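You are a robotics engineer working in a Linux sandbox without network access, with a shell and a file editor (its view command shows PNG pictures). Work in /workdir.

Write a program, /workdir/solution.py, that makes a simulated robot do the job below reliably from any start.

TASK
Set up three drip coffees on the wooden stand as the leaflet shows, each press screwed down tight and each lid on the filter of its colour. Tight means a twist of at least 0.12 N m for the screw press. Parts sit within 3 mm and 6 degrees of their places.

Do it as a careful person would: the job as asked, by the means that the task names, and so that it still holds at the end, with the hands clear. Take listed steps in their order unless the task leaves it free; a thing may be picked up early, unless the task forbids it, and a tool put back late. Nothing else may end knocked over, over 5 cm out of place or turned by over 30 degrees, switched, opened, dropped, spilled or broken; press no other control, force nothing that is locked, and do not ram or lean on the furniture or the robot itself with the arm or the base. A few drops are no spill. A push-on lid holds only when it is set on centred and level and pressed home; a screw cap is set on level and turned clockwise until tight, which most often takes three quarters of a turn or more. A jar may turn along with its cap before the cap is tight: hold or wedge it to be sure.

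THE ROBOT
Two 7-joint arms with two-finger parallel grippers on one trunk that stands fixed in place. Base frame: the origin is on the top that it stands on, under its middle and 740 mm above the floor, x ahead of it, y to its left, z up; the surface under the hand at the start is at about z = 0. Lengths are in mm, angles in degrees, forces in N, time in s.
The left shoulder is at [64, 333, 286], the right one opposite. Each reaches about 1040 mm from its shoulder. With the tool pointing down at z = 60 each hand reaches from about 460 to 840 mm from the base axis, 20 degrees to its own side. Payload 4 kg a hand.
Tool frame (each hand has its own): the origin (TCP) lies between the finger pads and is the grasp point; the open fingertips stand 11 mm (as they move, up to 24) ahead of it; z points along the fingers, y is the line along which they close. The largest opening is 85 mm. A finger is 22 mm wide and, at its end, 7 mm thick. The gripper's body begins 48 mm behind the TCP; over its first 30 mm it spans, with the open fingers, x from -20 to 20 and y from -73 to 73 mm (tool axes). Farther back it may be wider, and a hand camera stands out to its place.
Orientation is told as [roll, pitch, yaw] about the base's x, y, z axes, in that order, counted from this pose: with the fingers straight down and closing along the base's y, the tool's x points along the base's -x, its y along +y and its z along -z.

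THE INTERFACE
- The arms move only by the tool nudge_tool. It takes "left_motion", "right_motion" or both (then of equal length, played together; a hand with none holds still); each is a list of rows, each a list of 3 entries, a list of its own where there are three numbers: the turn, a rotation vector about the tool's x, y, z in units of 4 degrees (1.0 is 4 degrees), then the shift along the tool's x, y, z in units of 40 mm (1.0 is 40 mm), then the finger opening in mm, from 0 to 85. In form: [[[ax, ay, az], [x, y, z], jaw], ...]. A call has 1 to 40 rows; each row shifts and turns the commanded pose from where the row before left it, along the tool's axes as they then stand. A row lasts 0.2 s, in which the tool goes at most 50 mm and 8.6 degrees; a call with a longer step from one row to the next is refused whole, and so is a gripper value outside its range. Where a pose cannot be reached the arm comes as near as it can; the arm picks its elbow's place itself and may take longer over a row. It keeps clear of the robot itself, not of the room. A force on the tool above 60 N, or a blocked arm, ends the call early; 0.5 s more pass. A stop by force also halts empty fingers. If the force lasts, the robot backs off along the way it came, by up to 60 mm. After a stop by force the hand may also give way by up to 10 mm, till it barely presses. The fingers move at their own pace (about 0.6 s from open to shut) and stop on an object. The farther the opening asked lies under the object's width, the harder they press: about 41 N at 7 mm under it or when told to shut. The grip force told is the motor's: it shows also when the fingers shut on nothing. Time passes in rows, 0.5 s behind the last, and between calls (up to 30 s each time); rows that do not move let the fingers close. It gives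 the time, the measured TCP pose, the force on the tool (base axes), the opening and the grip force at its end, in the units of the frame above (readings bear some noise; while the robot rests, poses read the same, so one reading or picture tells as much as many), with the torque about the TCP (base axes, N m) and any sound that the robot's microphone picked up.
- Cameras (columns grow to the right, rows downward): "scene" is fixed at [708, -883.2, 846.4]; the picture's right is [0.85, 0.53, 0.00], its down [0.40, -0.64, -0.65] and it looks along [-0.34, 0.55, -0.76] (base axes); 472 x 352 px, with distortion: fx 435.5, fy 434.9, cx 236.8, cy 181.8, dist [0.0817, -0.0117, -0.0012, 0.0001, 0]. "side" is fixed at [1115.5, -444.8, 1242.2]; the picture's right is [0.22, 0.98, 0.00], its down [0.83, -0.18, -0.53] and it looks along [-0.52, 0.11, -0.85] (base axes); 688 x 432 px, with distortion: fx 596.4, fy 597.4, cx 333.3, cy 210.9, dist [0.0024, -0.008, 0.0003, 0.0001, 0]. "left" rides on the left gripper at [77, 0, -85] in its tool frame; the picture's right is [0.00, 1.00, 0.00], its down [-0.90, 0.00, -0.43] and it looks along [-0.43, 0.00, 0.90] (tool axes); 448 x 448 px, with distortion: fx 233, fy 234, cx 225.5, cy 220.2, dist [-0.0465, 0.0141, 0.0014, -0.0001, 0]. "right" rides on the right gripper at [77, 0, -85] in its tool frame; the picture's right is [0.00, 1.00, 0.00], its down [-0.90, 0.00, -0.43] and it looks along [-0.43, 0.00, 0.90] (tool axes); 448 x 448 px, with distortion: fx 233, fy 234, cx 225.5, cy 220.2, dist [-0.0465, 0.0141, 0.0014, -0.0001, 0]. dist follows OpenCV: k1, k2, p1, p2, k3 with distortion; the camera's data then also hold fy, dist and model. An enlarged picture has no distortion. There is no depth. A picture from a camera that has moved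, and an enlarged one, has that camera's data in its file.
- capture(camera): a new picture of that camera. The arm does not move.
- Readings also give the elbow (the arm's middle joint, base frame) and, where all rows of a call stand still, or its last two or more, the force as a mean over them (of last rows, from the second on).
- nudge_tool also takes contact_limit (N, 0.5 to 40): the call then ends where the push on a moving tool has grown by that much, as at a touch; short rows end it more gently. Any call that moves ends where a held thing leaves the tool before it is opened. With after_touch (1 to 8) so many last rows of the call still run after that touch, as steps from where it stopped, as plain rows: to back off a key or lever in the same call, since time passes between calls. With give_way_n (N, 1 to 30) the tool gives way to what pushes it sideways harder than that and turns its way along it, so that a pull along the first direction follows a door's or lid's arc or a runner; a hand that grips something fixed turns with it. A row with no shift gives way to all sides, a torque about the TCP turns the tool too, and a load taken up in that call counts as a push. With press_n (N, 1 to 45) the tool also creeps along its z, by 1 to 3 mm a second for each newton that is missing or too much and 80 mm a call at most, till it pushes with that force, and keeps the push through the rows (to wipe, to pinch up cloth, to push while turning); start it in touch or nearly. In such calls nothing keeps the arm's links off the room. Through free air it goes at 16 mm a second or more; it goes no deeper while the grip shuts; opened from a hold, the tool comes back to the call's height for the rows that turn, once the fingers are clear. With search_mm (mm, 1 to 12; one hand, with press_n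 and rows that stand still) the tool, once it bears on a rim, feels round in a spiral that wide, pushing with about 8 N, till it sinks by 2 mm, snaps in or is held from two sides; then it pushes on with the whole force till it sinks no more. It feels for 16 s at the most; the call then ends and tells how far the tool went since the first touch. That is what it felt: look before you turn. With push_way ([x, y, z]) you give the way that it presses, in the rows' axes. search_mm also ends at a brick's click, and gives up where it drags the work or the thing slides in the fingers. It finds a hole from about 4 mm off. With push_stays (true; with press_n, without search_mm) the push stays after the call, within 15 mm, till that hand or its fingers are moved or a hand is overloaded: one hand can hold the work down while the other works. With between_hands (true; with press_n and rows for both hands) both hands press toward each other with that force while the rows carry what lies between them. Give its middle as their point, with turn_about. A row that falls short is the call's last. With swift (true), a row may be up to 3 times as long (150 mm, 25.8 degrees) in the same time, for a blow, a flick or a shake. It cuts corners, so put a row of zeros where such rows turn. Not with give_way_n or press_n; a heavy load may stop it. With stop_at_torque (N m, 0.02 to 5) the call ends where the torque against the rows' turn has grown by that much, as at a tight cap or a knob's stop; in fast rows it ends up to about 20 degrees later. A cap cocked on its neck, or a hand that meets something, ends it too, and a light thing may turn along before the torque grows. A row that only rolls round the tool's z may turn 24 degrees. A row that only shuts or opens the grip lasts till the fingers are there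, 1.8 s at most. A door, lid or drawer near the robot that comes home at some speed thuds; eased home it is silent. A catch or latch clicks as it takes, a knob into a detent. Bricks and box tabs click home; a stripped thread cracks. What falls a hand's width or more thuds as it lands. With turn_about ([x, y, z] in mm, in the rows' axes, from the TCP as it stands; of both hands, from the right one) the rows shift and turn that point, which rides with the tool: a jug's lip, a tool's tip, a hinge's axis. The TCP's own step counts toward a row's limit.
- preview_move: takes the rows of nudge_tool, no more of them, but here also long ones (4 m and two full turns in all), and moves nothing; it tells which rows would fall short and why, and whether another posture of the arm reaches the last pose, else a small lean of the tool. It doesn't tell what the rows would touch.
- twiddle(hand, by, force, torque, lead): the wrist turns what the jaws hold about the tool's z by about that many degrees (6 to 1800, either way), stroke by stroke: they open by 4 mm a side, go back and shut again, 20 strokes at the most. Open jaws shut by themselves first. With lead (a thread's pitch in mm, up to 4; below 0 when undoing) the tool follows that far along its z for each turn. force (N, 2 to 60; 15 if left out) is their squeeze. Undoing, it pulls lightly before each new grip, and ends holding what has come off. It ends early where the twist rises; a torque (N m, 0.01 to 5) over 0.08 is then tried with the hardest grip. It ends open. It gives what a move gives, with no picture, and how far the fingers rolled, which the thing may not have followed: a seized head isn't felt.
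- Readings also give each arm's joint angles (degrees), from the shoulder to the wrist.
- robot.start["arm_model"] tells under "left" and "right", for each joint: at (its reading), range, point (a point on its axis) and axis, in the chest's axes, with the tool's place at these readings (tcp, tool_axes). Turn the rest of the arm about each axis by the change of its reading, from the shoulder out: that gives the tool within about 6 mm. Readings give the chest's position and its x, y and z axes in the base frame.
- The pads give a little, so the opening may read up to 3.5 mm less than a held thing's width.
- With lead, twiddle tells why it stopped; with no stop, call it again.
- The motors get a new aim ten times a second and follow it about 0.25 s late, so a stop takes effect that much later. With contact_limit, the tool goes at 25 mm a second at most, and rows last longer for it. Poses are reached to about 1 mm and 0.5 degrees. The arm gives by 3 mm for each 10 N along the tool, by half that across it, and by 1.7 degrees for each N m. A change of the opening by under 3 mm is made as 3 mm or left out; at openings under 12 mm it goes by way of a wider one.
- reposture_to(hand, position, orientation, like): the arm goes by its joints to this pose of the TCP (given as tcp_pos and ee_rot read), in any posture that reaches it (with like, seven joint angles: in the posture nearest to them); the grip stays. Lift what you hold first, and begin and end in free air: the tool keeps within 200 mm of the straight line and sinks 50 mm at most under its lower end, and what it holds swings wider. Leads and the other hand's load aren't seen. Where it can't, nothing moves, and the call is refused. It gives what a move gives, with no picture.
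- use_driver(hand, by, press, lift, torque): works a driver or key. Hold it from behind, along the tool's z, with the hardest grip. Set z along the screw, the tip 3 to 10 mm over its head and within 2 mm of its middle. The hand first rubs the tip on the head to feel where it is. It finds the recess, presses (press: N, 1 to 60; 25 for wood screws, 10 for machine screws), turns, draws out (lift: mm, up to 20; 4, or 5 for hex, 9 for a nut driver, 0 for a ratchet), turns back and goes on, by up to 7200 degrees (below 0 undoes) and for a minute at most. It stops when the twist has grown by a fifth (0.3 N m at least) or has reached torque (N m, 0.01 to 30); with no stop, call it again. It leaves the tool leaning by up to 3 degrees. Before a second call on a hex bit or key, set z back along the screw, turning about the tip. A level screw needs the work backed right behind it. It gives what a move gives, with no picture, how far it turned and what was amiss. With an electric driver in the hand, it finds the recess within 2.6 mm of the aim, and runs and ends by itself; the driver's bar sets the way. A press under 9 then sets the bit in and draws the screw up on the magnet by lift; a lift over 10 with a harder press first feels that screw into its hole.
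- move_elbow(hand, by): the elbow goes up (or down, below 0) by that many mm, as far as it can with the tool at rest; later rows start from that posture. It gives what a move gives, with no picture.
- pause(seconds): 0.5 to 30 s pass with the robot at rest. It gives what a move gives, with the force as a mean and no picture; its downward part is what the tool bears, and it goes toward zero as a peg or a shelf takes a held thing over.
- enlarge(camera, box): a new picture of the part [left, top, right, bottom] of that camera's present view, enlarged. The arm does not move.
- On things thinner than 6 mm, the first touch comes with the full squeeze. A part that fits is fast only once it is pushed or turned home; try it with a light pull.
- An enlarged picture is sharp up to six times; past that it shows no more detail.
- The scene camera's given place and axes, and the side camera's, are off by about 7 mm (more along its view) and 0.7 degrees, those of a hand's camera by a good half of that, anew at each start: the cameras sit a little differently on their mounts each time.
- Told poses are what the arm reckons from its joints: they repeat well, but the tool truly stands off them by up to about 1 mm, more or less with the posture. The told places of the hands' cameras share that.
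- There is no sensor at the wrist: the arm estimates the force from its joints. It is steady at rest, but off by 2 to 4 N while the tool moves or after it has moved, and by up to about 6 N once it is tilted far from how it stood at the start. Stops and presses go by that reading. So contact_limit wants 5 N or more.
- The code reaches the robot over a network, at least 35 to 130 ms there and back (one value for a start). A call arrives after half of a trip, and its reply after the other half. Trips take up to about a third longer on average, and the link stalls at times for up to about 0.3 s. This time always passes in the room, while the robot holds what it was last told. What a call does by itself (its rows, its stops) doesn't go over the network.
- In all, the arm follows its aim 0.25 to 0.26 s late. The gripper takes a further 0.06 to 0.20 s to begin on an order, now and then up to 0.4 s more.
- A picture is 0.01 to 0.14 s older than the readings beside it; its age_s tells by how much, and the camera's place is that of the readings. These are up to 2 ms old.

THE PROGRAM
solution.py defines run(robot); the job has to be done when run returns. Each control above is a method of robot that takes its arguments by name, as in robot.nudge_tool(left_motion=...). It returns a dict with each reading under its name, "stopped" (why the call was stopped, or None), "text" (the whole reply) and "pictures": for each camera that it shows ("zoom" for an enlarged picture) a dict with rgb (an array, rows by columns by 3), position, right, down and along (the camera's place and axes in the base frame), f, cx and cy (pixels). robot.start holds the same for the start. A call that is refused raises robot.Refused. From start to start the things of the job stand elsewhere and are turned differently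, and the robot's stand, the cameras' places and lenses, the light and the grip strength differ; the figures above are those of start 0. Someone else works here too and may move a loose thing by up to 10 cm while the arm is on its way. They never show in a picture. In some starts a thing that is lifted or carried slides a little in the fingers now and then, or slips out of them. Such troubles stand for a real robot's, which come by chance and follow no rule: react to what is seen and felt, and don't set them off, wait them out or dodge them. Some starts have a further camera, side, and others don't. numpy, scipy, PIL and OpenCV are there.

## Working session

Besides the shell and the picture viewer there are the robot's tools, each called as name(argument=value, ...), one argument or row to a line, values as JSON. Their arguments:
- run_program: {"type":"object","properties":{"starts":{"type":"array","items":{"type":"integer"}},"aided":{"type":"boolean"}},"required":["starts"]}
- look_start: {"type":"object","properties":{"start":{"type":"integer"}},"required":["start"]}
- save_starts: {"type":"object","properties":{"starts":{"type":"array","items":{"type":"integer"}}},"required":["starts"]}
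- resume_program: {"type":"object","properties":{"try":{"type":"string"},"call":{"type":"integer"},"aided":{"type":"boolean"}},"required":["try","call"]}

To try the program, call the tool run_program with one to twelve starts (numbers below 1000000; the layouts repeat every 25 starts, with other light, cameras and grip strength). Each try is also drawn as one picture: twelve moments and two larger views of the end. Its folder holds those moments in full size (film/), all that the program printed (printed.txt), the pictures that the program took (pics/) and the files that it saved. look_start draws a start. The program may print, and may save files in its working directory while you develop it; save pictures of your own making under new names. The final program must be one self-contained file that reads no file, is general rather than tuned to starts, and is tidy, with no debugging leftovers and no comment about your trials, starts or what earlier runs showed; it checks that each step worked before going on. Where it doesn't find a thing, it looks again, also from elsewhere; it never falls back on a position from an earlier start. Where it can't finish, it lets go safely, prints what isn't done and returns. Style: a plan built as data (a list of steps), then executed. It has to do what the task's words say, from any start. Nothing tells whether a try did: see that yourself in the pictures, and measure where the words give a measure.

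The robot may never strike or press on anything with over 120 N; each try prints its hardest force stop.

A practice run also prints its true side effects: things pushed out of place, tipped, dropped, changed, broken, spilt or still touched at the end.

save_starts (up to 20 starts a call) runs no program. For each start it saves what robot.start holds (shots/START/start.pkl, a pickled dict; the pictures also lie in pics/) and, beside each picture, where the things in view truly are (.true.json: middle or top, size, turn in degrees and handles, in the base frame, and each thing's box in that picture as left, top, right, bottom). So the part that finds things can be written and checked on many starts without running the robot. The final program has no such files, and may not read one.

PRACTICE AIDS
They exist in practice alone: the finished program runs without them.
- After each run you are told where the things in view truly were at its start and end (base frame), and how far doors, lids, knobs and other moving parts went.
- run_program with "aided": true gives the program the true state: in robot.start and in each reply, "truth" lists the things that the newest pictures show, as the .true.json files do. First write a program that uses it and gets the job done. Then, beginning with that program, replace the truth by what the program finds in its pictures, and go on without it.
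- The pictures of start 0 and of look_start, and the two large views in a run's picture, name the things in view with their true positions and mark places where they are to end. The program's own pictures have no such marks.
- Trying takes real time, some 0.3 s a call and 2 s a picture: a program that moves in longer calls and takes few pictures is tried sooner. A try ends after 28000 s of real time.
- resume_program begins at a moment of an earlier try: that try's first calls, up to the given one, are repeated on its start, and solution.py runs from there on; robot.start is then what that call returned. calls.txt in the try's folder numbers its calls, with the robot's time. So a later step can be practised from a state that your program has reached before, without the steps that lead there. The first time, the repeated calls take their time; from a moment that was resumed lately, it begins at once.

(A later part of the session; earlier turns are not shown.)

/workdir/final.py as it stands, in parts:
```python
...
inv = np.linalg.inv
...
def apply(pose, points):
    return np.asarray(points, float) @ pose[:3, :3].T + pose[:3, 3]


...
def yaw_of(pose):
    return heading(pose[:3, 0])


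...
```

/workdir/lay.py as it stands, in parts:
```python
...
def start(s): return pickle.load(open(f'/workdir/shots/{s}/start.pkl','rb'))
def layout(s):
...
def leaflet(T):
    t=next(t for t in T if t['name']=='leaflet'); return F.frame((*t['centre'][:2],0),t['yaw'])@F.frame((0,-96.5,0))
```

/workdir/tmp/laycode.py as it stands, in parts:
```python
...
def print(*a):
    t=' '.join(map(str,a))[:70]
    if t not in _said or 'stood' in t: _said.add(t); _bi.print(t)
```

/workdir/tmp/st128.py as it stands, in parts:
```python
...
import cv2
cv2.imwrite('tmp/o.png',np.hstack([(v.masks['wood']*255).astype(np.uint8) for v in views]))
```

```bash
cd /workdir && sed -n 1,330p src/p2_see.py
```

```text
# ------------------------------------------------------------------ the parts

def ring(radius, height, centre=(0.0, 0.0), count=60, first=0.0):
    """Points and tangents along a level circle."""
    a = np.radians(first + np.linspace(0, 360, count, endpoint=False))
    return np.c_[centre[0] + radius * np.cos(a), centre[1] + radius * np.sin(a), np.full(count, height),
                 -np.sin(a), np.cos(a), np.zeros(count)]


def stroke(a, b, count=20):
    """Points and tangents along a line, short of its ends."""
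    way = np.subtract(b, a)
    return np.c_[a + np.linspace(0.12, 0.88, count)[:, None] * way, np.tile(unit(way), (count, 1))]


def outline(corners, count=20):
    return np.vstack([stroke(a, b, count) for a, b in zip(corners, corners[1:] + corners[:1])])


def rectangle(x, y, z):
    return [(-x, -y, z), (x, -y, z), (x, y, z), (-x, y, z)]


@dataclass(frozen=True)
class Kind:
    """A kind of part, measured from the middle of its foot."""
    radius: float
    height: float
    rings: tuple        # (radius, height) of its sharp round edges, the plainest first
    core: tuple         # (radius, height) of the body that hides edges behind it
    solids: tuple       # (radius, height) of cylinders that together hold it

    @property
    def edges(self):
        return np.vstack([ring(*edge) for edge in self.rings])


KINDS = {
    "glass": Kind(33.0, 85.0, ((24.7, 23.4), (33.0, 84.5), (29.95, 84.5)), (0.0, 0.0), ((33, 85),)),
    "filter": Kind(44.5, 60.0, ((44.05, 8.3), (30.5, 59.5), (27.3, 59.5)), (31.3, 58.5), ((44.5, 60),)),
    "press": Kind(26.0, 46.0, ((26.0, 2.65),), (9.0, 46.0), ((26, 4), (12, 46))),
    "lid": Kind(32.5, 34.0, ((32.5, 7.7), (27.0, 15.25), (7.9, 32.3)), (0.0, 0.0), ((32.5, 20), (12, 34))),
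}
PALE_KINDS, COLOURS = ("glass", "press"), ("red", "gold", "teal")
PRESS_HOLES = np.vstack([ring(10.0, 3.0, count=8), ring(16.25, 3.0, count=14, first=9.0),
                         ring(22.5, 3.0, count=20)])[:, :3]
EAR_RADIUS, EAR_HEIGHT = 37.5, 47.5


@dataclass(frozen=True)
class Lie:
    """A way in which a part lies when it has fallen over, and which of its edges then show from above."""
    tilt: float
    middle: float       # height of its middle over the table
    rings: tuple
    arcs: tuple = ()    # rings of which only the upper half shows
    sides: tuple = ()   # (radius, height) at both ends of each straight piece of its outline

    @property
    def edges(self):
        lines = [stroke((0, side * a[0], a[1]), (0, side * b[0], b[1])) for a, b in self.sides for side in (-1, 1)]
        return np.vstack([ring(*edge, count=40) for edge in self.rings]
                         + [ring(*edge, count=40)[11:30] for edge in self.arcs] + lines)


FILTER_SIDE = ((26.2, 0.3),), ((42.9, 6.1), (43.8, 9.2), (30.2, 60.4)), (((30.4, 12), (30.5, 45)),)
PRESS_DISC, PRESS_STEM, PRESS_TAB = (((26.0, 0.0),), ((26.0, 3.0),)), ((5.8, 10), (5.8, 30)), ((11.0, 31), (11.0, 46))
LIES = {
    "glass": [Lie(86.0, 30.0, ((32.0, 85.3),), ((25.0, 24.3), (23.6, 9.5), (25.8, 0.0)), (((26.0, 0), (33.1, 85)),))],
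    "filter": [Lie(105.0, 37.0, *FILTER_SIDE), Lie(92.0, 43.5, *FILTER_SIDE),
               Lie(180.0, 30.0, ((43.0, 7.0), (26.3, 0.0)))],
    "press": [Lie(109.0, 17.5, *PRESS_DISC, (PRESS_STEM,)), Lie(116.0, 13.0, *PRESS_DISC, (PRESS_STEM, PRESS_TAB))],
    "lid": [Lie(136.0, 18.0, ((32.8, 6.4), (26.6, 1.0), (23.3, -0.5)))],
}


def lying(kind, tilt, middle):
    """The pose of a tilted part whose middle is at this height over the origin."""
    return frame((0, 0, middle), pitch=tilt) @ frame((0, 0, -KINDS[kind].height / 2))


STAND_HALF, STAND_TOP = (175.0, 53.0), 22.0
HOLLOWS, HOLLOW_RADIUS = (-115.0, 0.0, 115.0), 30.1
STAND_EDGES = np.vstack([outline(rectangle(*STAND_HALF, STAND_TOP), 50)]
                        + [ring(HOLLOW_RADIUS, STAND_TOP, (x, 0.0)) for x in HOLLOWS])

LEAFLET_HALF, LEAFLET_RUN, LEAFLET_TOP, LEAFLET_DEPTH = 210.0, 152.0, 265.0, 195.0


def on_leaflet(across, up):
    """Points of the leaflet's face, across in -1..1 and up in 0..1, from the middle of its lower edge."""
    across, up = np.broadcast_arrays(across, up)
    return np.stack([across * LEAFLET_HALF, up * LEAFLET_RUN, up * LEAFLET_TOP], axis=-1)


@dataclass(eq=False)
class Thing:
    kind: str
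    colour: str
    pose: np.ndarray
    placed: bool = False

    def __str__(self):
        return f"{self.colour} {self.kind}".strip()

    @property
    def fallen(self):
        return tilt_of(self.pose) > 60

    @property
    def astray_on_stand(self):
        return self.pose[2, 3] > 5 and not self.placed and not self.fallen

    @property
    def body(self):
        """The upright cylinder round it."""
        radius, height = KINDS[self.kind].radius, KINDS[self.kind].height
        if self.fallen:
            return level(self.pose @ frame((0, 0, height / 2)), 0), np.hypot(radius, height / 2), 2 * radius
        return self.pose, radius, height

    @property
    def solids(self):
        """Upright cylinders (x, y, z, radius, height) that together hold it."""
        pose, *whole = self.body
        return [(*pose[:3, 3], *size) for size in ([whole] if self.fallen else KINDS[self.kind].solids)]


def hull(pose, radius, height, margin=0.0):
    """Points round a cylinder."""
    return apply(pose, np.vstack([ring(radius + margin, level, count=16)[:, :3] for level in (0, height)]))


# ------------------------------------------------------------------ pictures

def camera_pose(picture):
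    pose = np.eye(4)
    pose[:3, :3] = Rotation.from_matrix(np.c_[picture["right"], picture["down"], picture["along"]]).as_matrix()
    pose[:3, 3] = picture["position"]
    return pose


def pinhole(lens, pose, points):
    """Pixels of points for a camera at this pose; far outside the picture for those it cannot show."""
    local = (points - pose[:3, 3]) @ pose[:3, :3]
    depth = np.maximum(local[..., 2], 1e-3)
    x, y = np.clip(local[..., 0] / depth, -2, 2), np.clip(local[..., 1] / depth, -2, 2)
    k1, k2, p1, p2, _ = lens.get("dist", (0, 0, 0, 0, 0))
    rr = x * x + y * y
    bulge = 1 + k1 * rr + k2 * rr * rr
    x, y = x * bulge + 2 * p1 * x * y + p2 * (rr + 2 * x * x), y * bulge + 2 * p2 * x * y + p1 * (rr + 2 * y * y)
    return np.stack([lens["cx"] + lens["f"] * x, lens["cy"] + lens.get("fy", lens["f"]) * y], axis=-1)


def sample(image, pixels):
    """Values of an image at pixels of any shape."""
    flat = pixels.reshape(-1, 2).astype(np.float32)
    padded = np.resize(flat, (len(flat) // 1024 + 1, 1024, 2))
    values = cv2.remap(image, padded, None, cv2.INTER_LINEAR, borderMode=cv2.BORDER_REPLICATE)
    return values.reshape(-1, *image.shape[2:])[:len(flat)].reshape(pixels.shape[:-1] + image.shape[2:])


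def closed(image, radius):
    """The image with its dark spots up to this radius filled in."""
    disc = cv2.getStructuringElement(cv2.MORPH_ELLIPSE, (2 * int(radius) + 1,) * 2)
    return cv2.morphologyEx(image, cv2.MORPH_CLOSE, disc)


def colour_masks(rgb):
    """Which pixels look like which material; hues are taken relative to the green table."""
    shade = cv2.GaussianBlur(rgb.astype(np.float32), (0, 0), 0.6) + 2
    red, blue = np.log(shade[..., 0] / shade[..., 1]), np.log(shade[..., 2] / shade[..., 1])
    green = (red < -0.08) & (red > -0.45) & (blue < -0.03) & (blue > -0.45) & (shade[..., 1] > 60)
    table = [np.median(c[green]) for c in (red, blue, shade[..., 1])] if green.mean() > 0.05 else (-0.14, -0.19, 170)
    red, blue, light = red - table[0], blue - table[1], shade.max(axis=2) / table[2]
    masks = {"table": (abs(red) < 0.075) & (abs(blue) < 0.15) & (light > 0.35),
             "red": (red > 0.7) & (blue > -0.3) & (light > 0.15),
             "gold": (red > 0.2) & (blue < -0.5) & (light > 0.25),
             "teal": (red < -0.35) & (light > 0.15),
             "wood": (red > 0.3) & (red < 0.8) & (blue > -0.45) & (blue < 0.1) & (light > 0.2),
             "black": (abs(red - 0.16) < 0.2) & (blue > -0.12) & (light < 0.6),
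             "pale": (red > 0.075) & (red < 0.3) & (blue > -0.25) & (light > 0.5)}
    masks["print"] = masks["red"] | masks["gold"] | masks["teal"] | masks["wood"]
    return {name: mask.astype(np.float32) for name, mask in masks.items()}


class View:
    """A picture of a hand's camera, with the tool's pose, the camera's place on it and the fingers' opening."""

    def __init__(self, picture, tool, mount, opening):
        self.lens, self.rgb = picture, np.ascontiguousarray(picture["rgb"])
        self.tool, self.pose, self.opening = tool, tool @ mount, opening
        lab = cv2.cvtColor(self.rgb, cv2.COLOR_RGB2LAB).astype(np.float32) * np.float32([1, 2, 2])
        self.lab = cv2.GaussianBlur(lab, (0, 0), 0.8)
        self.masks = colour_masks(self.rgb)

    def project(self, points):
        return pinhole(self.lens, self.pose, points)

    def scale(self, point):
        """Pixels to the mm at a point."""
        return self.lens["f"] / max((point - self.pose[:3, 3]) @ self.pose[:3, 2], 1.0)

    def shows(self, points):
        """Which points lie in the picture and not behind the gripper."""
        pixels = self.project(points)
        shown = np.all((pixels > 1) & (pixels < np.array(self.rgb.shape[1::-1]) - 2), axis=-1)
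        eye, local = apply(inv(self.tool), self.pose[:3, 3]), apply(inv(self.tool), points)
        for face in (12.0, -12.0):
            share = np.minimum((eye[0] - face) / np.maximum(eye[0] - local[..., 0], 1e-3), 1.0)
            x, y, z = np.moveaxis(eye + (local - eye) * share[..., None], -1, 0)
            out, back = abs(y) - self.opening / 2, tip_ahead(self.opening) + 1.5 - z
            finger = (back > 0) & (out > -1.5) & (out < 16 + 1.2 * np.maximum(back - 25, 0))
            shown &= ~((x < 13) & (finger | (z < -38)))
        return shown

    def look_up(self, mask, points):
        return sample(self.masks[mask], self.project(points))

    def edge_field(self, blur):
        """The direction of the edges as doubled angles, of length near 1 where there is one."""
        image = cv2.GaussianBlur(self.lab, (0, 0), blur)
        return doubled_angles(image, 1.5 / (1 + blur))


def doubled_angles(image, floor):
    gx, gy = cv2.Sobel(image, -1, 1, 0) / 8, cv2.Sobel(image, -1, 0, 1) / 8
    power = (gx * gx + gy * gy).sum(axis=2)
    field = np.dstack([(gx * gx - gy * gy).sum(axis=2), (2 * gx * gy).sum(axis=2)])
    return field / (power + floor * np.sqrt(power) + floor ** 2)[..., None]


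def behind(view, points, pose, radius, height):
    """Which points an upright cylinder at this pose hides."""
    eye, local = apply(inv(pose), view.pose[:3, 3]), apply(inv(pose), points)
    levels = np.linspace(np.clip(local[:, 2] + 2, 0, None), height, 12)
    share = ((levels - local[:, 2]) / (eye[2] - local[:, 2]))[..., None]
    return (local[:, 2] < height) & (norm((local + share * (eye - local))[..., :2], axis=-1) < radius).any(axis=0)


# ------------------------------------------------------------------ fitting edges

def edge_pixels(view, edges, poses):
    """Pixels and normals of a model's edges at one or many poses."""
    turn, place = np.swapaxes(poses[..., :3, :3], -1, -2), poses[..., None, :3, 3]
    pixels = view.project(edges[:, :3] @ turn + place)
    tangents = unit(view.project((edges[:, :3] + 0.3 * edges[:, 3:]) @ turn + place) - pixels)
    return pixels, tangents[..., ::-1] * [1, -1]


def best_match(view, edges, poses, blur):
    """Of many poses, the one whose edges run along those of the picture."""
    field, scores = view.edge_field(max(0.7, blur * view.scale(poses[0][:3, 3]))), []
    for some in np.array_split(poses, len(poses) // 2000 + 1):
        pixels, normals = edge_pixels(view, edges, some)
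        found, nx, ny = sample(field, pixels), normals[..., 0], normals[..., 1]
        scores.append((found[..., 0] * (nx * nx - ny * ny) + found[..., 1] * 2 * nx * ny).mean(axis=1))
    return poses[np.concatenate(scores).argmax()]


def find_edges(view, edges, pose, window):
    """The model's points that have an edge of the picture near, with its pixels and normals."""
    pixels, normals = edge_pixels(view, edges, pose)
    reach = max(2.0, window * view.scale(pose[:3, 3]))
    steps = np.arange(-np.ceil(2 * reach) - 1, np.ceil(2 * reach) + 2) / 2
    profile = sample(view.lab, pixels[:, None] + normals[:, None] * steps[:, None])
    slope = norm(profile[:, 2:] - profile[:, :-2], axis=2)
    peak, each = slope.argmax(axis=1), np.arange(len(edges))
    good = (peak > 0) & (peak < slope.shape[1] - 1) & (slope[each, peak] > 1.5)
    peak = np.clip(peak, 1, slope.shape[1] - 2)
    before, top, after = (slope[each, peak + k] for k in (-1, 0, 1))
    offset = steps[peak + 1] + 0.25 * (before - after) / np.minimum(before - 2 * top + after, -1e-6)
    return edges[good, :3], (pixels + normals * offset[:, None])[good], normals[good]


def misfit(view, camera, pose, found):
    """How far found edges lie off the model, in mm."""
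    points, pixels, normals = found
    return ((pinhole(view.lens, camera, apply(pose, points)) - pixels) * normals).sum(axis=1) / view.scale(pose[:3, 3])


def fit_edges(view, edges, pose, slack, windows=(1.5, 0.9, 0.6)):
    """Fits a pose that may be off by about slack (shift, turn). Also gives the share of edges that agree."""
    move, grain = np.zeros(6), max(0.2, 0.5 / view.scale(pose[:3, 3]))
    for window in windows:
        found = find_edges(view, edges, pose @ small_move(move), window)
        move = least_squares(
            lambda six: np.r_[misfit(view, view.pose, pose @ small_move(six), found), 0.3 * six / slack],
            move, loss="soft_l1" if window > 1 else "cauchy", f_scale=grain, x_scale=slack, max_nfev=15).x
    pose = pose @ small_move(move)
    return pose, np.sum(abs(misfit(view, view.pose, pose, found)) < 1.5 * grain) / max(len(edges), 1)


def grid_of_poses(pose, x=(0,), y=(0,), z=(0,), yaw=(0,), pitch=(0,), roll=(0,)):
    """The pose, shifted and turned along its own axes in all these ways."""
    values = np.array(list(itertools.product(x, y, z, yaw, pitch, roll)), float)
    moves = np.tile(np.eye(4), (len(values), 1, 1))
    moves[:, :3, :3] = Rotation.from_euler("ZYX", values[:, 3:], degrees=True).as_matrix()
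    moves[:, :3, 3] = values[:, :3]
    return pose @ moves


def span(reach, step):
    return np.arange(-round(reach / step), round(reach / step) + 1) * step


def visible_edges(view, edges, pose, hiders=()):
    """The edges that neither the gripper nor one of the cylinders (pose, radius, height) hides."""
    points = apply(pose, edges[:, :3])
    shown = view.shows(points)
    for hider in hiders:
        shown &= ~behind(view, points, *hider)
    return edges[shown]


# ------------------------------------------------------------------ finding things

WORK_AREA = (np.arange(-100.0, 950.0, 2.0), np.arange(-780.0, 420.0, 2.0))


def level_grid(xs, ys, height):
    x, y = np.meshgrid(xs, ys)
    return np.dstack([x, y, np.full(x.shape, height)])


class Layer:
    """A picture laid out on a level plane over the work area."""
    OFFSETS = level_grid(span(60, 2), span(60, 2), 0)
    RADII, DOUBLED = norm(OFFSETS, axis=2), 2 * np.arctan2(OFFSETS[..., 1], OFFSETS[..., 0])
```

```bash
cd /workdir && sed -n 330,600p src/p2_see.py; cat src/dev_rec.py; cat lay.py
```

```text
    def __init__(self, view, height):
        points = level_grid(*WORK_AREA, height)
        self.view, self.pixels, self.shown = view, view.project(points), view.shows(points).astype(np.float32)

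    def mean_over(self, values, kernel):
        cover = cv2.filter2D(self.shown, -1, abs(kernel) / abs(kernel).sum())
        return cv2.filter2D(values * self.shown, -1, kernel / abs(kernel).sum()) / np.maximum(cover, 0.7)

    def roundness(self, radius):
        """How well the edges run along a circle round each point."""
        field = doubled_angles(cv2.GaussianBlur(sample(self.view.lab, self.pixels), (0, 0), 0.7), 3.0)
        band = np.exp(-(self.RADII - radius) ** 2 / 2)
        return np.maximum(self.mean_over(field[..., 0], band * np.cos(self.DOUBLED))
                          + self.mean_over(field[..., 1], band * np.sin(self.DOUBLED)), 0) * 2 / np.pi

    def filled(self, mask, inner, outer):
        """How much of a band round each point is of a material."""
        band = 1.0 * ((self.RADII >= inner) & (self.RADII < outer))
        return self.mean_over(sample(self.view.masks[mask], self.pixels), band)


def peaks(score, least):
    """The cells and places of the work area where a score is highest, the best first."""
    cells = map(tuple, np.argwhere((score > least) & (score == maximum_filter(score, 41))))
    return [(cell, frame((WORK_AREA[0][cell[1]], WORK_AREA[1][cell[0]], 0)))
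            for cell in sorted(cells, key=lambda cell: -score[cell])]


def spot_things(view):
    """All upright parts on the table that a whole picture shows, the plainest first."""
    names, maps = [], []
    for kind, shape in KINDS.items():
        radius, height = shape.rings[0]
        layer = Layer(view, height)
        roundness = layer.roundness(radius)
        if kind == "filter":
            roundness = np.sqrt(roundness * Layer(view, shape.height).roundness(29.0))
        for colour in ("",) if kind in PALE_KINDS else COLOURS:
            inside = layer.filled(colour or "pale", radius - 12, radius - 2)
            around = layer.filled(colour or "pale", radius + 3, radius + 12)
            names.append((kind, colour))
            maps.append(roundness * np.maximum(inside - 0.6 * around, 0))
    which = np.argmax(maps, axis=0)
    return [Thing(*names[which[cell]], pose) for cell, pose in peaks(np.max(maps, axis=0), 0.15)]


def spot_patches(view, kind, colour):
    """The places on the table where a whole picture shows a lone patch of a part's material."""
    layer, mask = Layer(view, LIES[kind][0].middle), colour or "pale"
    score = (layer.filled(mask, 0, 16) - layer.filled(mask, 48, 60)) * layer.filled("table", 48, 60)
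    return [pose for _, pose in peaks(score, 0.15)]


def find_layout(views, probes):
    """The pose on the table at which probes (mask, weight, level points) agree best with the views, and how well."""
    xs, ys = (axis[::2] for axis in WORK_AREA)
    layers = []
    for mask, weight, points in probes:
        grid = level_grid(xs, ys, points[0][2])
        shown = [view.shows(grid) for view in views]
        votes = sum(seen * (2 * view.look_up(mask, grid) - 1) for view, seen in zip(views, shown))
        layers.append((weight * votes / (sum(shown) + 0.3)).astype(np.float32))
    best = (-np.inf, None)
    for yaw in range(0, 360, 3):
        score = 0
        for layer, (_, _, points) in zip(layers, probes):
            kernel = np.zeros((141, 141), np.float32)
            cells = np.round(apply(frame(yaw=yaw), points)[:, :2] / 4).astype(int) + 70
            np.add.at(kernel, (cells[:, 1], cells[:, 0]), 1 / len(points))
            score = score + cv2.filter2D(layer, -1, kernel, borderType=cv2.BORDER_CONSTANT)
        row, column = np.unravel_index(score.argmax(), score.shape)
        if score[row, column] > best[0]:
            best = (score[row, column], frame((xs[column], ys[row], 0), yaw))
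    return best[1], best[0] / sum(abs(weight) for _, weight, _ in probes)


def find_stand(views):
    """The stand's likeliest pose, and how well it agrees with the views."""
    x, y = STAND_HALF
    return find_layout(views, [("wood", 1, outline(rectangle(x - 8, y - 8, STAND_TOP))[:, :3]),
                               ("wood", -1, outline(rectangle(x + 18, y + 18, STAND_TOP / 2))[:, :3])])


def fit_stand(view, guess, hiders):
    """The stand's exact pose near a guess, and the share of its edges that agree."""
    edges = visible_edges(view, STAND_EDGES, guess, hiders)
    if len(edges) < 60:
        return guess, 0.0
    rough = best_match(view, edges[::2], grid_of_poses(guess, span(20, 2), span(20, 2), yaw=span(6, 1)), 1.2)
    pose, agreement = fit_edges(view, edges, rough, np.array([20, 20, 0.5, 0.1, 0.1, 5]), (4, 2.5, 2.5))
    return level(pose, 0), agreement


def find_leaflet(views):
    def row(left, right, up):
        return on_leaflet(np.linspace(left, right, 30), up)

    pose, agreement = find_layout(views, [
        ("print", 1, row(0.3, 0.91, 0.17)), ("print", 1, row(0.3, 0.91, 0.245)), ("print", 1, row(-0.33, 0.15, 0.14)),
        ("pale", 1, row(-0.95, 0.95, 0.04)), ("pale", 1, row(0.3, 0.95, 0.33)), ("pale", 1, row(-0.95, -0.4, 0.5)),
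        ("table", 1, row(-1, 1, 0) - [0, 14, 0])])
    return pose if agreement > 0.55 else None


def read_colour_order(views, leaflet):
    """The colours from left to right in the leaflet's picture from above."""
    votes = np.zeros((3, 3))
    for place, across in enumerate((0.39, 0.605, 0.825)):
        points = apply(leaflet, on_leaflet(across + span(0.06, 0.01), 0.207 + span(0.04, 0.01)[:, None]))
        for view in views:
            votes[place] += [np.mean(view.shows(points) * view.look_up(colour, points)) for colour in COLOURS]
    order = [COLOURS[k] for k in votes.argmax(axis=1)]
    return order if len(set(order)) == 3 and votes.max(axis=1).min() > 0.3 else None


# ------------------------------------------------------------------ measuring things

STANDING = np.array([20.0, 20.0, 4.0, 1.5, 1.5, 0.01])
RESTING = np.array([20.0, 20.0, 0.5, 0.3, 0.3, 0.01])
TILTED = np.array([20.0, 20.0, 4.0, 8.0, 8.0, 0.01])
HELD = np.array([20.0, 3.0, 20.0, 3.0, 10.0, 0.01])


def locate(view, kind, poses, slack, hiders=()):
    """Searches the poses for a part and fits it. Gives its pose and the share of its edges that agree."""
    shape, middle = KINDS[kind], poses[len(poses) // 2]

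    def edges_at(pose):
        return visible_edges(view, shape.edges, pose, [*hiders, (pose, *shape.core)])

    if len(edges_at(middle)) < 0.25 * len(shape.edges):
        return middle, 0.0
    guesses = middle, best_match(view, edges_at(middle)[::len(shape.rings) // 2 + 1], poses, 0.5)
    return max((fit_edges(view, edges_at(pose), pose, slack) for pose in guesses), key=lambda fit: fit[1])


def dark_dots(view, scale):
    """The pixels of dark dots of the size of a press's holes."""
    light = view.lab[..., 0]
    filled = closed(light, 1.3 * scale + 1)
    _, _, boxes, centres = cv2.connectedComponentsWithStats((filled - light > 0.17 * filled + 3).astype(np.uint8))
    dot = (boxes[:, 2:4].max(axis=1) < 2.2 * scale + 3) & (boxes[:, 2:4].min(axis=1) > 0.5 * scale)
    return np.vstack([centres[dot], [-1e4, -1e4]])


def locate_holes(view, poses, slack, holes=PRESS_HOLES):
    """Searches the poses for a press by the holes in its disc. Gives its pose and how many holes agree."""
    scale = view.scale(poses[len(poses) // 2][:3, 3])
    dots = cKDTree(dark_dots(view, scale))
    off = dots.query(view.project(holes @ np.swapaxes(poses[:, :3, :3], 1, 2) + poses[:, None, :3, 3]))[0] / scale
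    pose, move = poses[np.exp(-off ** 2).sum(axis=1).argmax()], np.zeros(6)

    def pixels(six):
        return view.project(apply(pose @ small_move(six), holes))

    for window in (1.5, 0.8, 0.5):
        off, nearest = dots.query(pixels(move))
        near = off < window * scale
        move = least_squares(
            lambda six: np.r_[(pixels(six) - dots.data[nearest])[near].ravel() / scale, 0.2 * six / slack],
            move, loss="soft_l1", f_scale=0.15, x_scale=slack).x
    return pose @ small_move(move), near.sum()


def find_press(view, pose, depth):
    """A press near a pose, turned in any way; None if no holes show there."""
    poses = grid_of_poses(pose, span(1, 1), span(1, 1), span(depth, 2), span(90, 2))
    pose, holes = locate_holes(view, poses, np.array([5.0, 5.0, depth + 1, 1.0, 1.0, 5.0]))
    return pose if holes >= 12 else None


def find_held(view, kind, pose, turn, slack):
    """A part that is held at this turn and may have swung, or slid by up to slack; None if it is not there."""
    shape, slides = KINDS[kind], np.arange(-max(round(slack), 12), 13)
    if kind == "press":
        pivot = frame((0, 0, shape.height))
        poses = grid_of_poses(pose @ pivot, x=span(8, 1), y=span(1, 1), z=slides, pitch=span(12, 2)) @ inv(pivot)
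        pose, holes = locate_holes(view, poses, HELD, apply(frame(yaw=-turn), PRESS_HOLES))
        return pose if holes >= 12 else None
    edges = visible_edges(view, ring(*shape.rings[0]), pose, [(pose, *shape.core)])
    pose = best_match(view, edges, grid_of_poses(pose, span(12, 1), span(5, 1), slides), 0.5)
    pose, pivot = fit_edges(view, edges, pose, STANDING)[0], frame((0, 0, shape.rings[0][1]))
    poses = grid_of_poses(pose @ pivot, x=span(1.5, 0.5), z=span(3, 0.5), pitch=span(14, 1), roll=span(5, 1))
    pose, agreement = locate(view, kind, poses @ inv(pivot), HELD)
    return pose if agreement > 0.5 else None


def ear_turn(view, pose):
    """By how much a filter's black ears are turned from the pose's x axis; None if they do not show."""
    scale = view.scale(pose[:3, 3] + EAR_HEIGHT * UP)
    black = closed(1 - closed(1 - view.masks["black"], 0.5 * scale), 4 * scale)     # without specks and glints
    rings = [ring(radius, EAR_HEIGHT, count=360)[:, :3] for radius in EAR_RADIUS + span(3, 1.5)]
    points = apply(pose, np.vstack(rings))
    shown = (view.shows(points) & ~behind(view, points, pose, *KINDS["filter"].core)).reshape(-1, 360)
    dark, shown = (shown * sample(black, view.project(points)).reshape(-1, 360)).mean(axis=0), shown.mean(axis=0)
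    off = abs(wrap(np.arange(360) - np.arange(360)[:, None]))
    peak = (((off < 9) - 0.5 * ((off > 14) & (off < 24))) @ dark).reshape(2, 180).sum(axis=0).argmax()
    ears = off[[peak, peak + 180]] < 14
    weights = dark * ears[ears @ shown > (ears @ shown).max() - 1].sum(axis=0)
    if weights.sum() < 7:
        return None
    return wrap(peak + weights @ wrap(np.arange(360) - peak, 180) / weights.sum(), 180)


def find_part(view, kind, poses, slack, hiders=()):
    """A part among the poses, with its x axis along a filter's ears or a press's tab; None if it is not there."""
    pose, agreement = locate(view, kind, poses, slack, hiders)
    if agreement < 0.55 or kind == "lid" and view.look_up("print", apply(pose, ring(18, 19)[:, :3])).mean() < 0.75:
        return None
    if kind == "filter":
        turn = ear_turn(view, pose)
        return None if turn is None else pose @ frame(yaw=turn)
    return find_press(view, pose, 0) if kind == "press" else pose


def find_seated(view, kind, pose):
    """A part that has been set down about here, even if it lies cocked; None if it is not there."""
    if kind == "press":
        return find_press(view, pose, 8)
    upright = grid_of_poses(pose, span(6, 1), span(6, 1), span(4, 2))
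    cocked = grid_of_poses(shifted(pose, 4 * UP), span(6, 1.5), span(6, 1.5), span(4, 2), span(90, 30), span(12, 4))
    found = find_part(view, kind, upright, TILTED)
    return find_part(view, kind, cocked, TILTED) if found is None else found


def find_fallen(view, kind, colour, place):
    """A part that has fallen over near a place, from a picture taken straight above; None if there is none."""
    fits = [(0.45, None)]
    for lie in LIES[kind]:
        part = lying(kind, lie.tilt, lie.middle)
        edges = np.c_[apply(part, lie.edges[:, :3]), lie.edges[:, 3:] @ part[:3, :3].T]
        pose = best_match(view, edges[::2], grid_of_poses(place, span(42, 3), span(42, 3), yaw=range(0, 360, 6)), 1.5)
        pose = best_match(view, edges, grid_of_poses(pose, span(4, 1), span(4, 1), yaw=span(8, 2)), 0.6)
        pose, agreement = fit_edges(view, edges, pose, np.array([20.0, 20.0, 2.0, 0.5, 3.0, 10.0]))
        inside = view.look_up(colour or "pale", apply(pose @ part, [(0, 0, height) for height in range(10, 22)])).mean()
        around = view.look_up("table", apply(pose, ring(2 * lie.middle, 0)[:, :3])).mean()
        if abs(pose[2, 3]) < 7 and inside > 0.4 and agreement + around / 2 > 0.75:
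            fits.append((agreement, pose @ part))
    return max(fits, key=lambda fit: fit[0])[1]


def identify(view, spot):
    """The part that an enlarged picture shows at a spotted place, or None."""
    eye, seen = view.pose[:3, 3], apply(spot.pose, [0, 0, KINDS[spot.kind].rings[0][1]])
    for kind in (spot.kind,) if spot.colour else ("press", "glass"):
        place = eye + (seen - eye) * (eye[2] - KINDS[kind].rings[0][1]) / (eye[2] - seen[2])
        poses = grid_of_poses(frame(place * [1, 1, 0]), span(7, 1), span(7, 1), span(12, 4))
        pose = find_part(view, kind, poses, STANDING)
        if pose is not None:
            return Thing(kind, spot.colour, level(pose, 0))
    return None


def solve_mounting(sightings, part):
    """The camera's error on its mount, from (view, edges found) of one upright part; also the misfit left."""
    def misfits(values):
        correction, pose = small_move(values[:6]), shifted(part, (*values[6:], 0))
        return np.concatenate([misfit(view, view.pose @ correction, pose, found) for view, found in sightings]
                              + [values[:6] / [8, 8, 8, 0.8, 0.8, 0.8]])

    fit = least_squares(misfits, np.zeros(8), loss="soft_l1", f_scale=0.2)
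    return small_move(fit.x[:6]), np.percentile(abs(fit.fun), 75)




# ---- dev recorder
import pickle as _pk, builtins as _bi, time as _tm
class _Rec:
    def __init__(s,robot):
        s._r=robot;s.start=robot.start;s.Refused=robot.Refused;s.log=[('start',{},robot.start)];s.f=open('lines.txt','w');s.n=0;s.truth=None
    def note(s,*a): _bi.print(*a,file=s.f,flush=True)
    def __getattr__(s,name):
        def f(**kw):
            r=getattr(s._r,name)(**kw);s.n+=1
            s.log.append((name,kw,{k:v for k,v in r.items() if k!='truth' or name in('capture','enlarge')}))
            if name in('capture','enlarge'): s.truth=r.get('truth')
            h='left' if 'left_motion' in kw or kw.get('hand')=='left' else 'right'
            opt={k:v for k,v in kw.items() if 'motion' not in k}
            if h+'_tcp_pos' in r and name not in('capture','enlarge','preview_move'):
                ex={k:v for k,v in r.items() if not k.startswith(('left','right','chest','stopped ')) and k not in('t','text','pictures','truth','arm_model') and v is not None}
                s.note(s.n,name[:5],h[0],len(kw.get(h+'_motion',[])),opt or '','t',r['t'],r[h+'_tcp_pos'],r[h+'_ee_rot'],'F',r[h+'_ft_force'],'Tz',r[h+'_wrist_torque'][2],'w',r[h+'_width'],r[h+'_finger_force'],'q',[round(v) for v in r[h+'_joint angles']][2::2],str(ex)[:170] if ex else '')
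            elif name!='preview_move' or 'fall short' in r['text']: s.note(s.n,name,opt,r['text'][:200].replace('\n',' ') if name=='preview_move' else '')
            return r
        return f
    def save(s):
        for _,_,r in s.log:
            r['pictures']={k:dict(p,rgb=cv2.imencode('.png',p['rgb'])[1].tobytes()) for k,p in r.get('pictures',{}).items()}
        _pk.dump(s.log,open('log.pkl','wb'))
_run=run
def _pose(p): return f"[{p[0,3]:.1f},{p[1,3]:.1f},{p[2,3]:.1f}] yaw {yaw_of(p):.0f} tilt {tilt_of(p):.1f}"
def _instrument(rec):
    G=globals()
    def tru(p,kind):
        T=[t for t in rec.truth or [] if t['name'].endswith(kind) and norm(np.array(t['centre'][:2])-p[:2,3])<30]
        return ''.join(f" TRUE {t['centre'][:2]} z{t['foot_top_z'][0]} yaw {t['yaw']} tilt {t['tilt']}" for t in T)
    def wrapf(owner,name,show,before=None):
        f=owner[name] if isinstance(owner,dict) else getattr(owner,name)
        def g(*a,**k):
            if before: rec.note('##',name,before(a))
            r=f(*a,**k)
            if show: rec.note('  #',name,show(a,r))
            return r
        owner.__setitem__(name,g) if isinstance(owner,dict) else setattr(owner,name,g)
    wrapf(G,'locate',lambda a,r:f"{a[1]} {_pose(r[0])} agree {r[1]:.2f}"+tru(r[0],a[1]))
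    wrapf(G,'locate_holes',lambda a,r:_pose(r[0])+f" n {r[1]}"+tru(r[0],'press'))
    wrapf(G,'identify',lambda a,r:f"spot {a[1]} {a[1].pose[:2,3]} -> {r}")
    wrapf(G,'ear_turn',lambda a,r:f"{wrap(yaw_of(a[1])+(np.nan if r is None else r),180):.1f}"+tru(a[1],'filter'))
    wrapf(G,'solve_mounting',lambda a,r:f"{r[0][:3,3].round(2)} {turn_between(np.eye(4),r[0]).round(2)} misfit {r[1]:.3f}")
    wrapf(Job,'choose',lambda a,r:f"{r[0].name} {r[1].thing} {_pose(r[1].thing.pose)} w {r[1].grip.width} polar {r[0].polar(r[1].grasp).round()}")
    wrapf(G,'find_fallen',lambda a,r:f"{a[1]} at {a[3][:2,3]} "+('None' if r is None else _pose(r@frame((0,0,KINDS[a[1]].height/2)))+tru(r@frame((0,0,KINDS[a[1]].height/2)),a[1])))
    wrapf(Job,'choose_side_grasp',lambda a,r:f"{r[0].name} {r[1].thing} polar {r[0].polar(r[1].grasp).round()} -> {r[0].polar(r[2][0]).round()} {_pose(r[2][0]@inv(r[1].hold))} of {len(r[2])}")
    wrapf(Job,'stand_up',None,lambda a:f"{a[1]} {_pose(a[1].pose)}")
    wrapf(Job,'measure_seat',lambda a,r:_pose(r))
    wrapf(Job,'measure_load',lambda a,r:'hold '+str(a[1].load.hold[:3,3].round(1)))
    wrapf(Job,'shows_label',lambda a,r:f"{_pose(a[2])} {r}")
    wrapf(Driver,'tighten',None,lambda a:np.mean(a[0].arm.idle_twists[-30:]).round(3))
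    wrapf(G,'fit_stand',lambda a,r:_pose(r[0])+f' agree {r[1]:.2f}'+tru(r[0],'stand'))
    wrapf(Driver,'align',None,lambda a:a[1])
    wrapf(Driver,'centre',None,lambda a:a[0].cup.pose[:2,3].round(1))
    at=G['attempt']
    def attempt(robot,action,*a):
        rec.note('###',action.__name__,a[1:] if a and isinstance(a[0],Job) else '','cpu',round(_tm.process_time()))
        r=at(robot,action,*a)
        if r: rec.note('### TROUBLE',r.args[0])
        return r
    G['attempt']=attempt
def run(robot):
    rec=_Rec(robot);_instrument(rec)
    try: _run(rec)
    finally: rec.save()
"""all layouts from shots"""
import sys; sys.path.insert(0,'/workdir')
from data import *
import final as F, pickle
def start(s): return pickle.load(open(f'/workdir/shots/{s}/start.pkl','rb'))
def layout(s):
    T={}
    for q in (s,s+25,s+50,s+75):
        for t in (truth(q) if os.path.exists(f'/workdir/shots/{q}') else []):
            T.setdefault((t['name'],tuple(np.round(np.array(t['centre'][:2])/1))),t)
    out=[]
    for t in T.values():
        if not any(o['name']==t['name'] and np.linalg.norm(np.subtract(o['centre'],t['centre']))<8 for o in out): out.append(t)
    return out
def leaflet(T):
    t=next(t for t in T if t['name']=='leaflet'); return F.frame((*t['centre'][:2],0),t['yaw'])@F.frame((0,-96.5,0))
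```

```bash
cd /workdir && cat data.py && cat > tmp/laytab.py <<'E'
import sys; sys.path.insert(0,'/workdir')
from lay import *
import numpy as np
for s in range(25):
    T=layout(s); L=leaflet(T); S=start(s)
    b=F.apply(F.inv(L),[0,0,0]); 
    sh=[F.apply(F.inv(L),[*S['arm_model'][n]['point'][0][:2],0])[:2].round() for n in('left','right')]
    st=next(t for t in T if t['name'].endswith('stand'))
    print(s,len(T),'leaf',L[:2,3].round(),round(F.yaw_of(L)),'base',b[:2].round(),'shL',sh[0],'shR',sh[1],'stand',np.round(st['centre'][:2]),round(st['yaw']),'tcpL',np.round(S['left_tcp_pos']),'tcpR',np.round(S['right_tcp_pos']), 'side' in S['pictures'], np.round(S['chest position']))
E
python3 tmp/laytab.py
```

```text
import pickle,glob,json,cv2,numpy as np,os
def truth(s):
    T={}
    for f in glob.glob(f'/workdir/shots/{s}/pics/*.true.json'):
        for t in json.load(open(f))['things']: T[(t['name'],tuple(t['centre']))]=t
    return list(T.values())
def loadlog(d):
    L=pickle.load(open(d+'/log.pkl','rb'))
    for _,_,r in L:
        for p in r.get('pictures',{}).values():
            if isinstance(p['rgb'],bytes):p['rgb']=cv2.imdecode(np.frombuffer(p['rgb'],np.uint8),-1)
    return L
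def starts():
    for s in sorted(int(x) for x in os.listdir('/workdir/shots')):
        yield s,pickle.load(open(f'/workdir/shots/{s}/start.pkl','rb'))
0 14 leaf [592. -21.] -46 base [-426. -411.] shL [-622. -139.] shR [-147. -597.] stand [ 367. -190.] -49 tcpL [373. -50. 281.] tcpR [ 412. -500.  341.] True [  0.  -0. 286.]
1 14 leaf [518.  64.] -47 base [-307. -423.] shL [-507. -154.] shR [ -24. -604.] stand [ 339. -184.] -46 tcpL [376. -10. 260.] tcpR [ 390. -457.  310.] True [  0.   0. 286.]
2 14 leaf [547.  19.] -45 base [-373. -400.] shL [-564. -124.] shR [ -98. -591.] stand [ 360. -206.] -45 tcpL [374. -40. 251.] tcpR [ 396. -486.  297.] True [  0.   0. 286.]
3 14 leaf [486. 105.] -46 base [-262. -422.] shL [-458. -150.] shR [  17. -608.] stand [ 289. -135.] -45 tcpL [541.  49. 323.] tcpR [ 425. -338.  289.] True [  0.   0. 286.]
4 14 leaf [568. -68.] -45 base [-450. -353.] shL [-641.  -77.] shR [-174. -544.] stand [ 289. -206.] -45 tcpL [374. -41. 342.] tcpR [ 383. -584.  351.] True [  0.  -0. 286.]
5 14 leaf [395. 214.] 0 base [-395. -214.] shL [-335.  116.] shR [-335. -544.] stand [ 428. -214.] 53 tcpL [453.  80. 350.] tcpR [ 499. -335.  244.] True [ -0.   0. 286.]
6 14 leaf [562.   4.] -46 base [-387. -407.] shL [-583. -134.] shR [-108. -593.] stand [ 372. -203.] -47 tcpL [541. -57. 280.] tcpR [ 362. -492.  330.] True [ -0.  -0. 286.]
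7 14 leaf [556.  13.] -42 base [-405. -382.] shL [-581.  -97.] shR [-139. -587.] stand [ 358. -192.] -48 tcpL [453. -79. 345.] tcpR [ 377. -566.  350.] True [ -0.   0. 286.]
8 14 leaf [511.  70.] -43 base [-326. -400.] shL [-507. -118.] shR [ -57. -601.] stand [ 302. -123.] -45 tcpL [543.   5. 304.] tcpR [ 479. -496.  252.] True [  0.  -0. 286.]
9 14 leaf [505.  -3.] -45 base [-359. -355.] shL [-550.  -79.] shR [ -83. -546.] stand [ 297. -211.] -44 tcpL [542. -36. 315.] tcpR [ 428. -510.  248.] True [ -0.   0. 286.]
10 14 leaf [593.  -8.] -45 base [-425. -413.] shL [-616. -138.] shR [-149. -604.] stand [ 362. -179.] -44 tcpL [542. -30. 286.] tcpR [ 480. -521.  270.] True [ -0.  -0. 286.]
11 14 leaf [569.  18.] -44 base [-397. -408.] shL [-583. -129.] shR [-125. -604.] stand [ 360. -206.] -45 tcpL [376.  -5. 272.] tcpR [ 453. -600.  289.] True [  0.   0. 286.]
12 14 leaf [591. -21.] -40 base [-466. -364.] shL [-632.  -72.] shR [-208. -578.] stand [ 376. -210.] -49 tcpL [369. -72. 350.] tcpR [ 448. -604.  263.] True [ -0.  -0. 286.]
13 14 leaf [590.  -0.] -45 base [-417. -417.] shL [-608. -141.] shR [-141. -608.] stand [ 282. -281.] 118 tcpL [542. -35. 296.] tcpR [ 438. -531.  277.] True [ -0.  -0. 286.]
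14 14 leaf [442.  62.] -45 base [-269. -356.] shL [-460.  -80.] shR [   7. -547.] stand [ 219. -135.] -45 tcpL [374. -40. 255.] tcpR [ 487. -496.  283.] True [  0.  -0. 286.]
15 14 leaf [ 467. -171.] -42 base [-462. -186.] shL [-638.   99.] shR [-196. -391.] stand [ 163. -512.] 44 tcpL [376.  -1. 244.] tcpR [ 392. -505.  320.] True [  0.   0. 286.]
16 14 leaf [575.   9.] -45 base [-400. -413.] shL [-591. -137.] shR [-124. -604.] stand [ 343. -237.] 153 tcpL [537. -86. 282.] tcpR [ 393. -482.  308.] True [ -0.  -0. 286.]
17 14 leaf [584. -17.] -46 base [-418. -408.] shL [-613. -136.] shR [-139. -594.] stand [ 328. -333.] 125 tcpL [375. -24. 251.] tcpR [ 455. -599.  261.] True [  0.   0. 286.]
18 14 leaf [ 562. -250.] -90 base [-250. -562.] shL [-580. -502.] shR [  80. -503.] stand [ 155. -169.] -1 tcpL [540. -63. 299.] tcpR [ 415. -470.  335.] True [  0.   0. 286.]
19 14 leaf [580. -25.] -45 base [-428. -392.] shL [-619. -116.] shR [-152. -583.] stand [ 360. -206.] -45 tcpL [377.  -8. 255.] tcpR [ 491. -522.  312.] True [  0.   0. 286.]
20 14 leaf [485. 103.] -46 base [-263. -420.] shL [-458. -148.] shR [  17. -606.] stand [ 289. -135.] -45 tcpL [376. -20. 258.] tcpR [ 362. -512.  334.] True [  0.  -0. 286.]
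21 14 leaf [ 570. -156.] -175 base [ 554. -205.] shL [ 465. -528.] shR [523. 129.] stand [602. 226.] -89 tcpL [436. 449. 246.] tcpR [376.  11. 308.] True [ -0.  -0. 286.]
22 14 leaf [574.   8.] -45 base [-400. -411.] shL [-591. -135.] shR [-124. -602.] stand [ 360. -206.] -45 tcpL [375. -33. 257.] tcpR [ 431. -522.  264.] True [  0.   0. 286.]
23 14 leaf [597.  -5.] -45 base [-426. -418.] shL [-617. -143.] shR [-150. -609.] stand [ 385. -170.] -47 tcpL [540. -58. 335.] tcpR [ 404. -480.  330.] True [ -0.   0. 286.]
24 14 leaf [636. -59.] -44 base [-499. -399.] shL [-685. -120.] shR [-226. -595.] stand [ 374. -192.] -42 tcpL [541. -46. 335.] tcpR [ 504. -556.  247.] True [ -0.   0. 286.]
```

```bash
cd /workdir && python3 - <<'E'
import sys; sys.path.insert(0,'/workdir')
from lay import *
import cv2, numpy as np
ims=[]
for s in (0,5,14,15,18,21):
    S=start(s)
    row=[cv2.resize(S['pictures'][k]['rgb'],(int(300*S['pictures'][k]['rgb'].shape[1]/S['pictures'][k]['rgb'].shape[0]),300)) for k in ('scene','left','right')]
    r=np.hstack(row); r=np.pad(r,((0,0),(0,1100-r.shape[1]),(0,0))); cv2.putText(r,str(s),(1030,40),0,1.2,(255,255,0),2)
    ims.append(r)
cv2.imwrite('tmp/o.png',np.vstack(ims)[...,::-1])
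S=start(0); print({k:(v if k!='rgb' else v.shape) for k,v in S['pictures']['scene'].items()}); print(S['arm_model']['left'])
E
```

```text
{'position': array([ 708. , -883.2,  846.4]), 'right': array([0.848 , 0.5299, 0.    ]), 'down': array([ 0.403 , -0.6449, -0.6494]), 'along': array([-0.3441,  0.5507, -0.7605]), 'f': 435.5, 'cx': 236.8, 'cy': 181.8, 'fy': 434.9, 'dist': array([ 0.0817, -0.0117, -0.0012,  0.0001,  0.    ]), 'model': 'radial', 'age_s': 0.038, 'rgb': (352, 472, 3)}
{'at': [50.45, 26.34, 0.03, 76.98, -0.02, 76.7, 129.59], 'range': [[-175.0, 175.0], [-126.0, 126.0], [-175.0, 175.0], [2.0, 145.0], [-175.0, 175.0], [-117.0, 117.0], [-175.0, 175.0]], 'point': [[60.0, 330.0, -128.3], [64.1, 333.4, 0.0], [128.5, 265.5, 188.6], [183.0, 189.5, 377.1], [307.4, 29.1, 329.1], [372.9, -50.5, 304.7], [372.7, -50.6, 137.2]], 'axis': [[0.0, 0.0, -1.0], [0.771, 0.6368, 0.0], [0.2826, -0.3422, 0.8961], [0.7707, 0.6372, 0.0002], [0.6201, -0.75, -0.2304], [0.7707, 0.6372, -0.0001], [-0.0003, 0.0002, -1.0]], 'slides': [False, False, False, False, False, False, False], 'tcp': [372.7, -50.5, -4.8], 'tool_axes': [[-1.0, 0.0001, 0.0003], [0.0001, 1.0, 0.0002], [-0.0003, 0.0002, -1.0]]}
```

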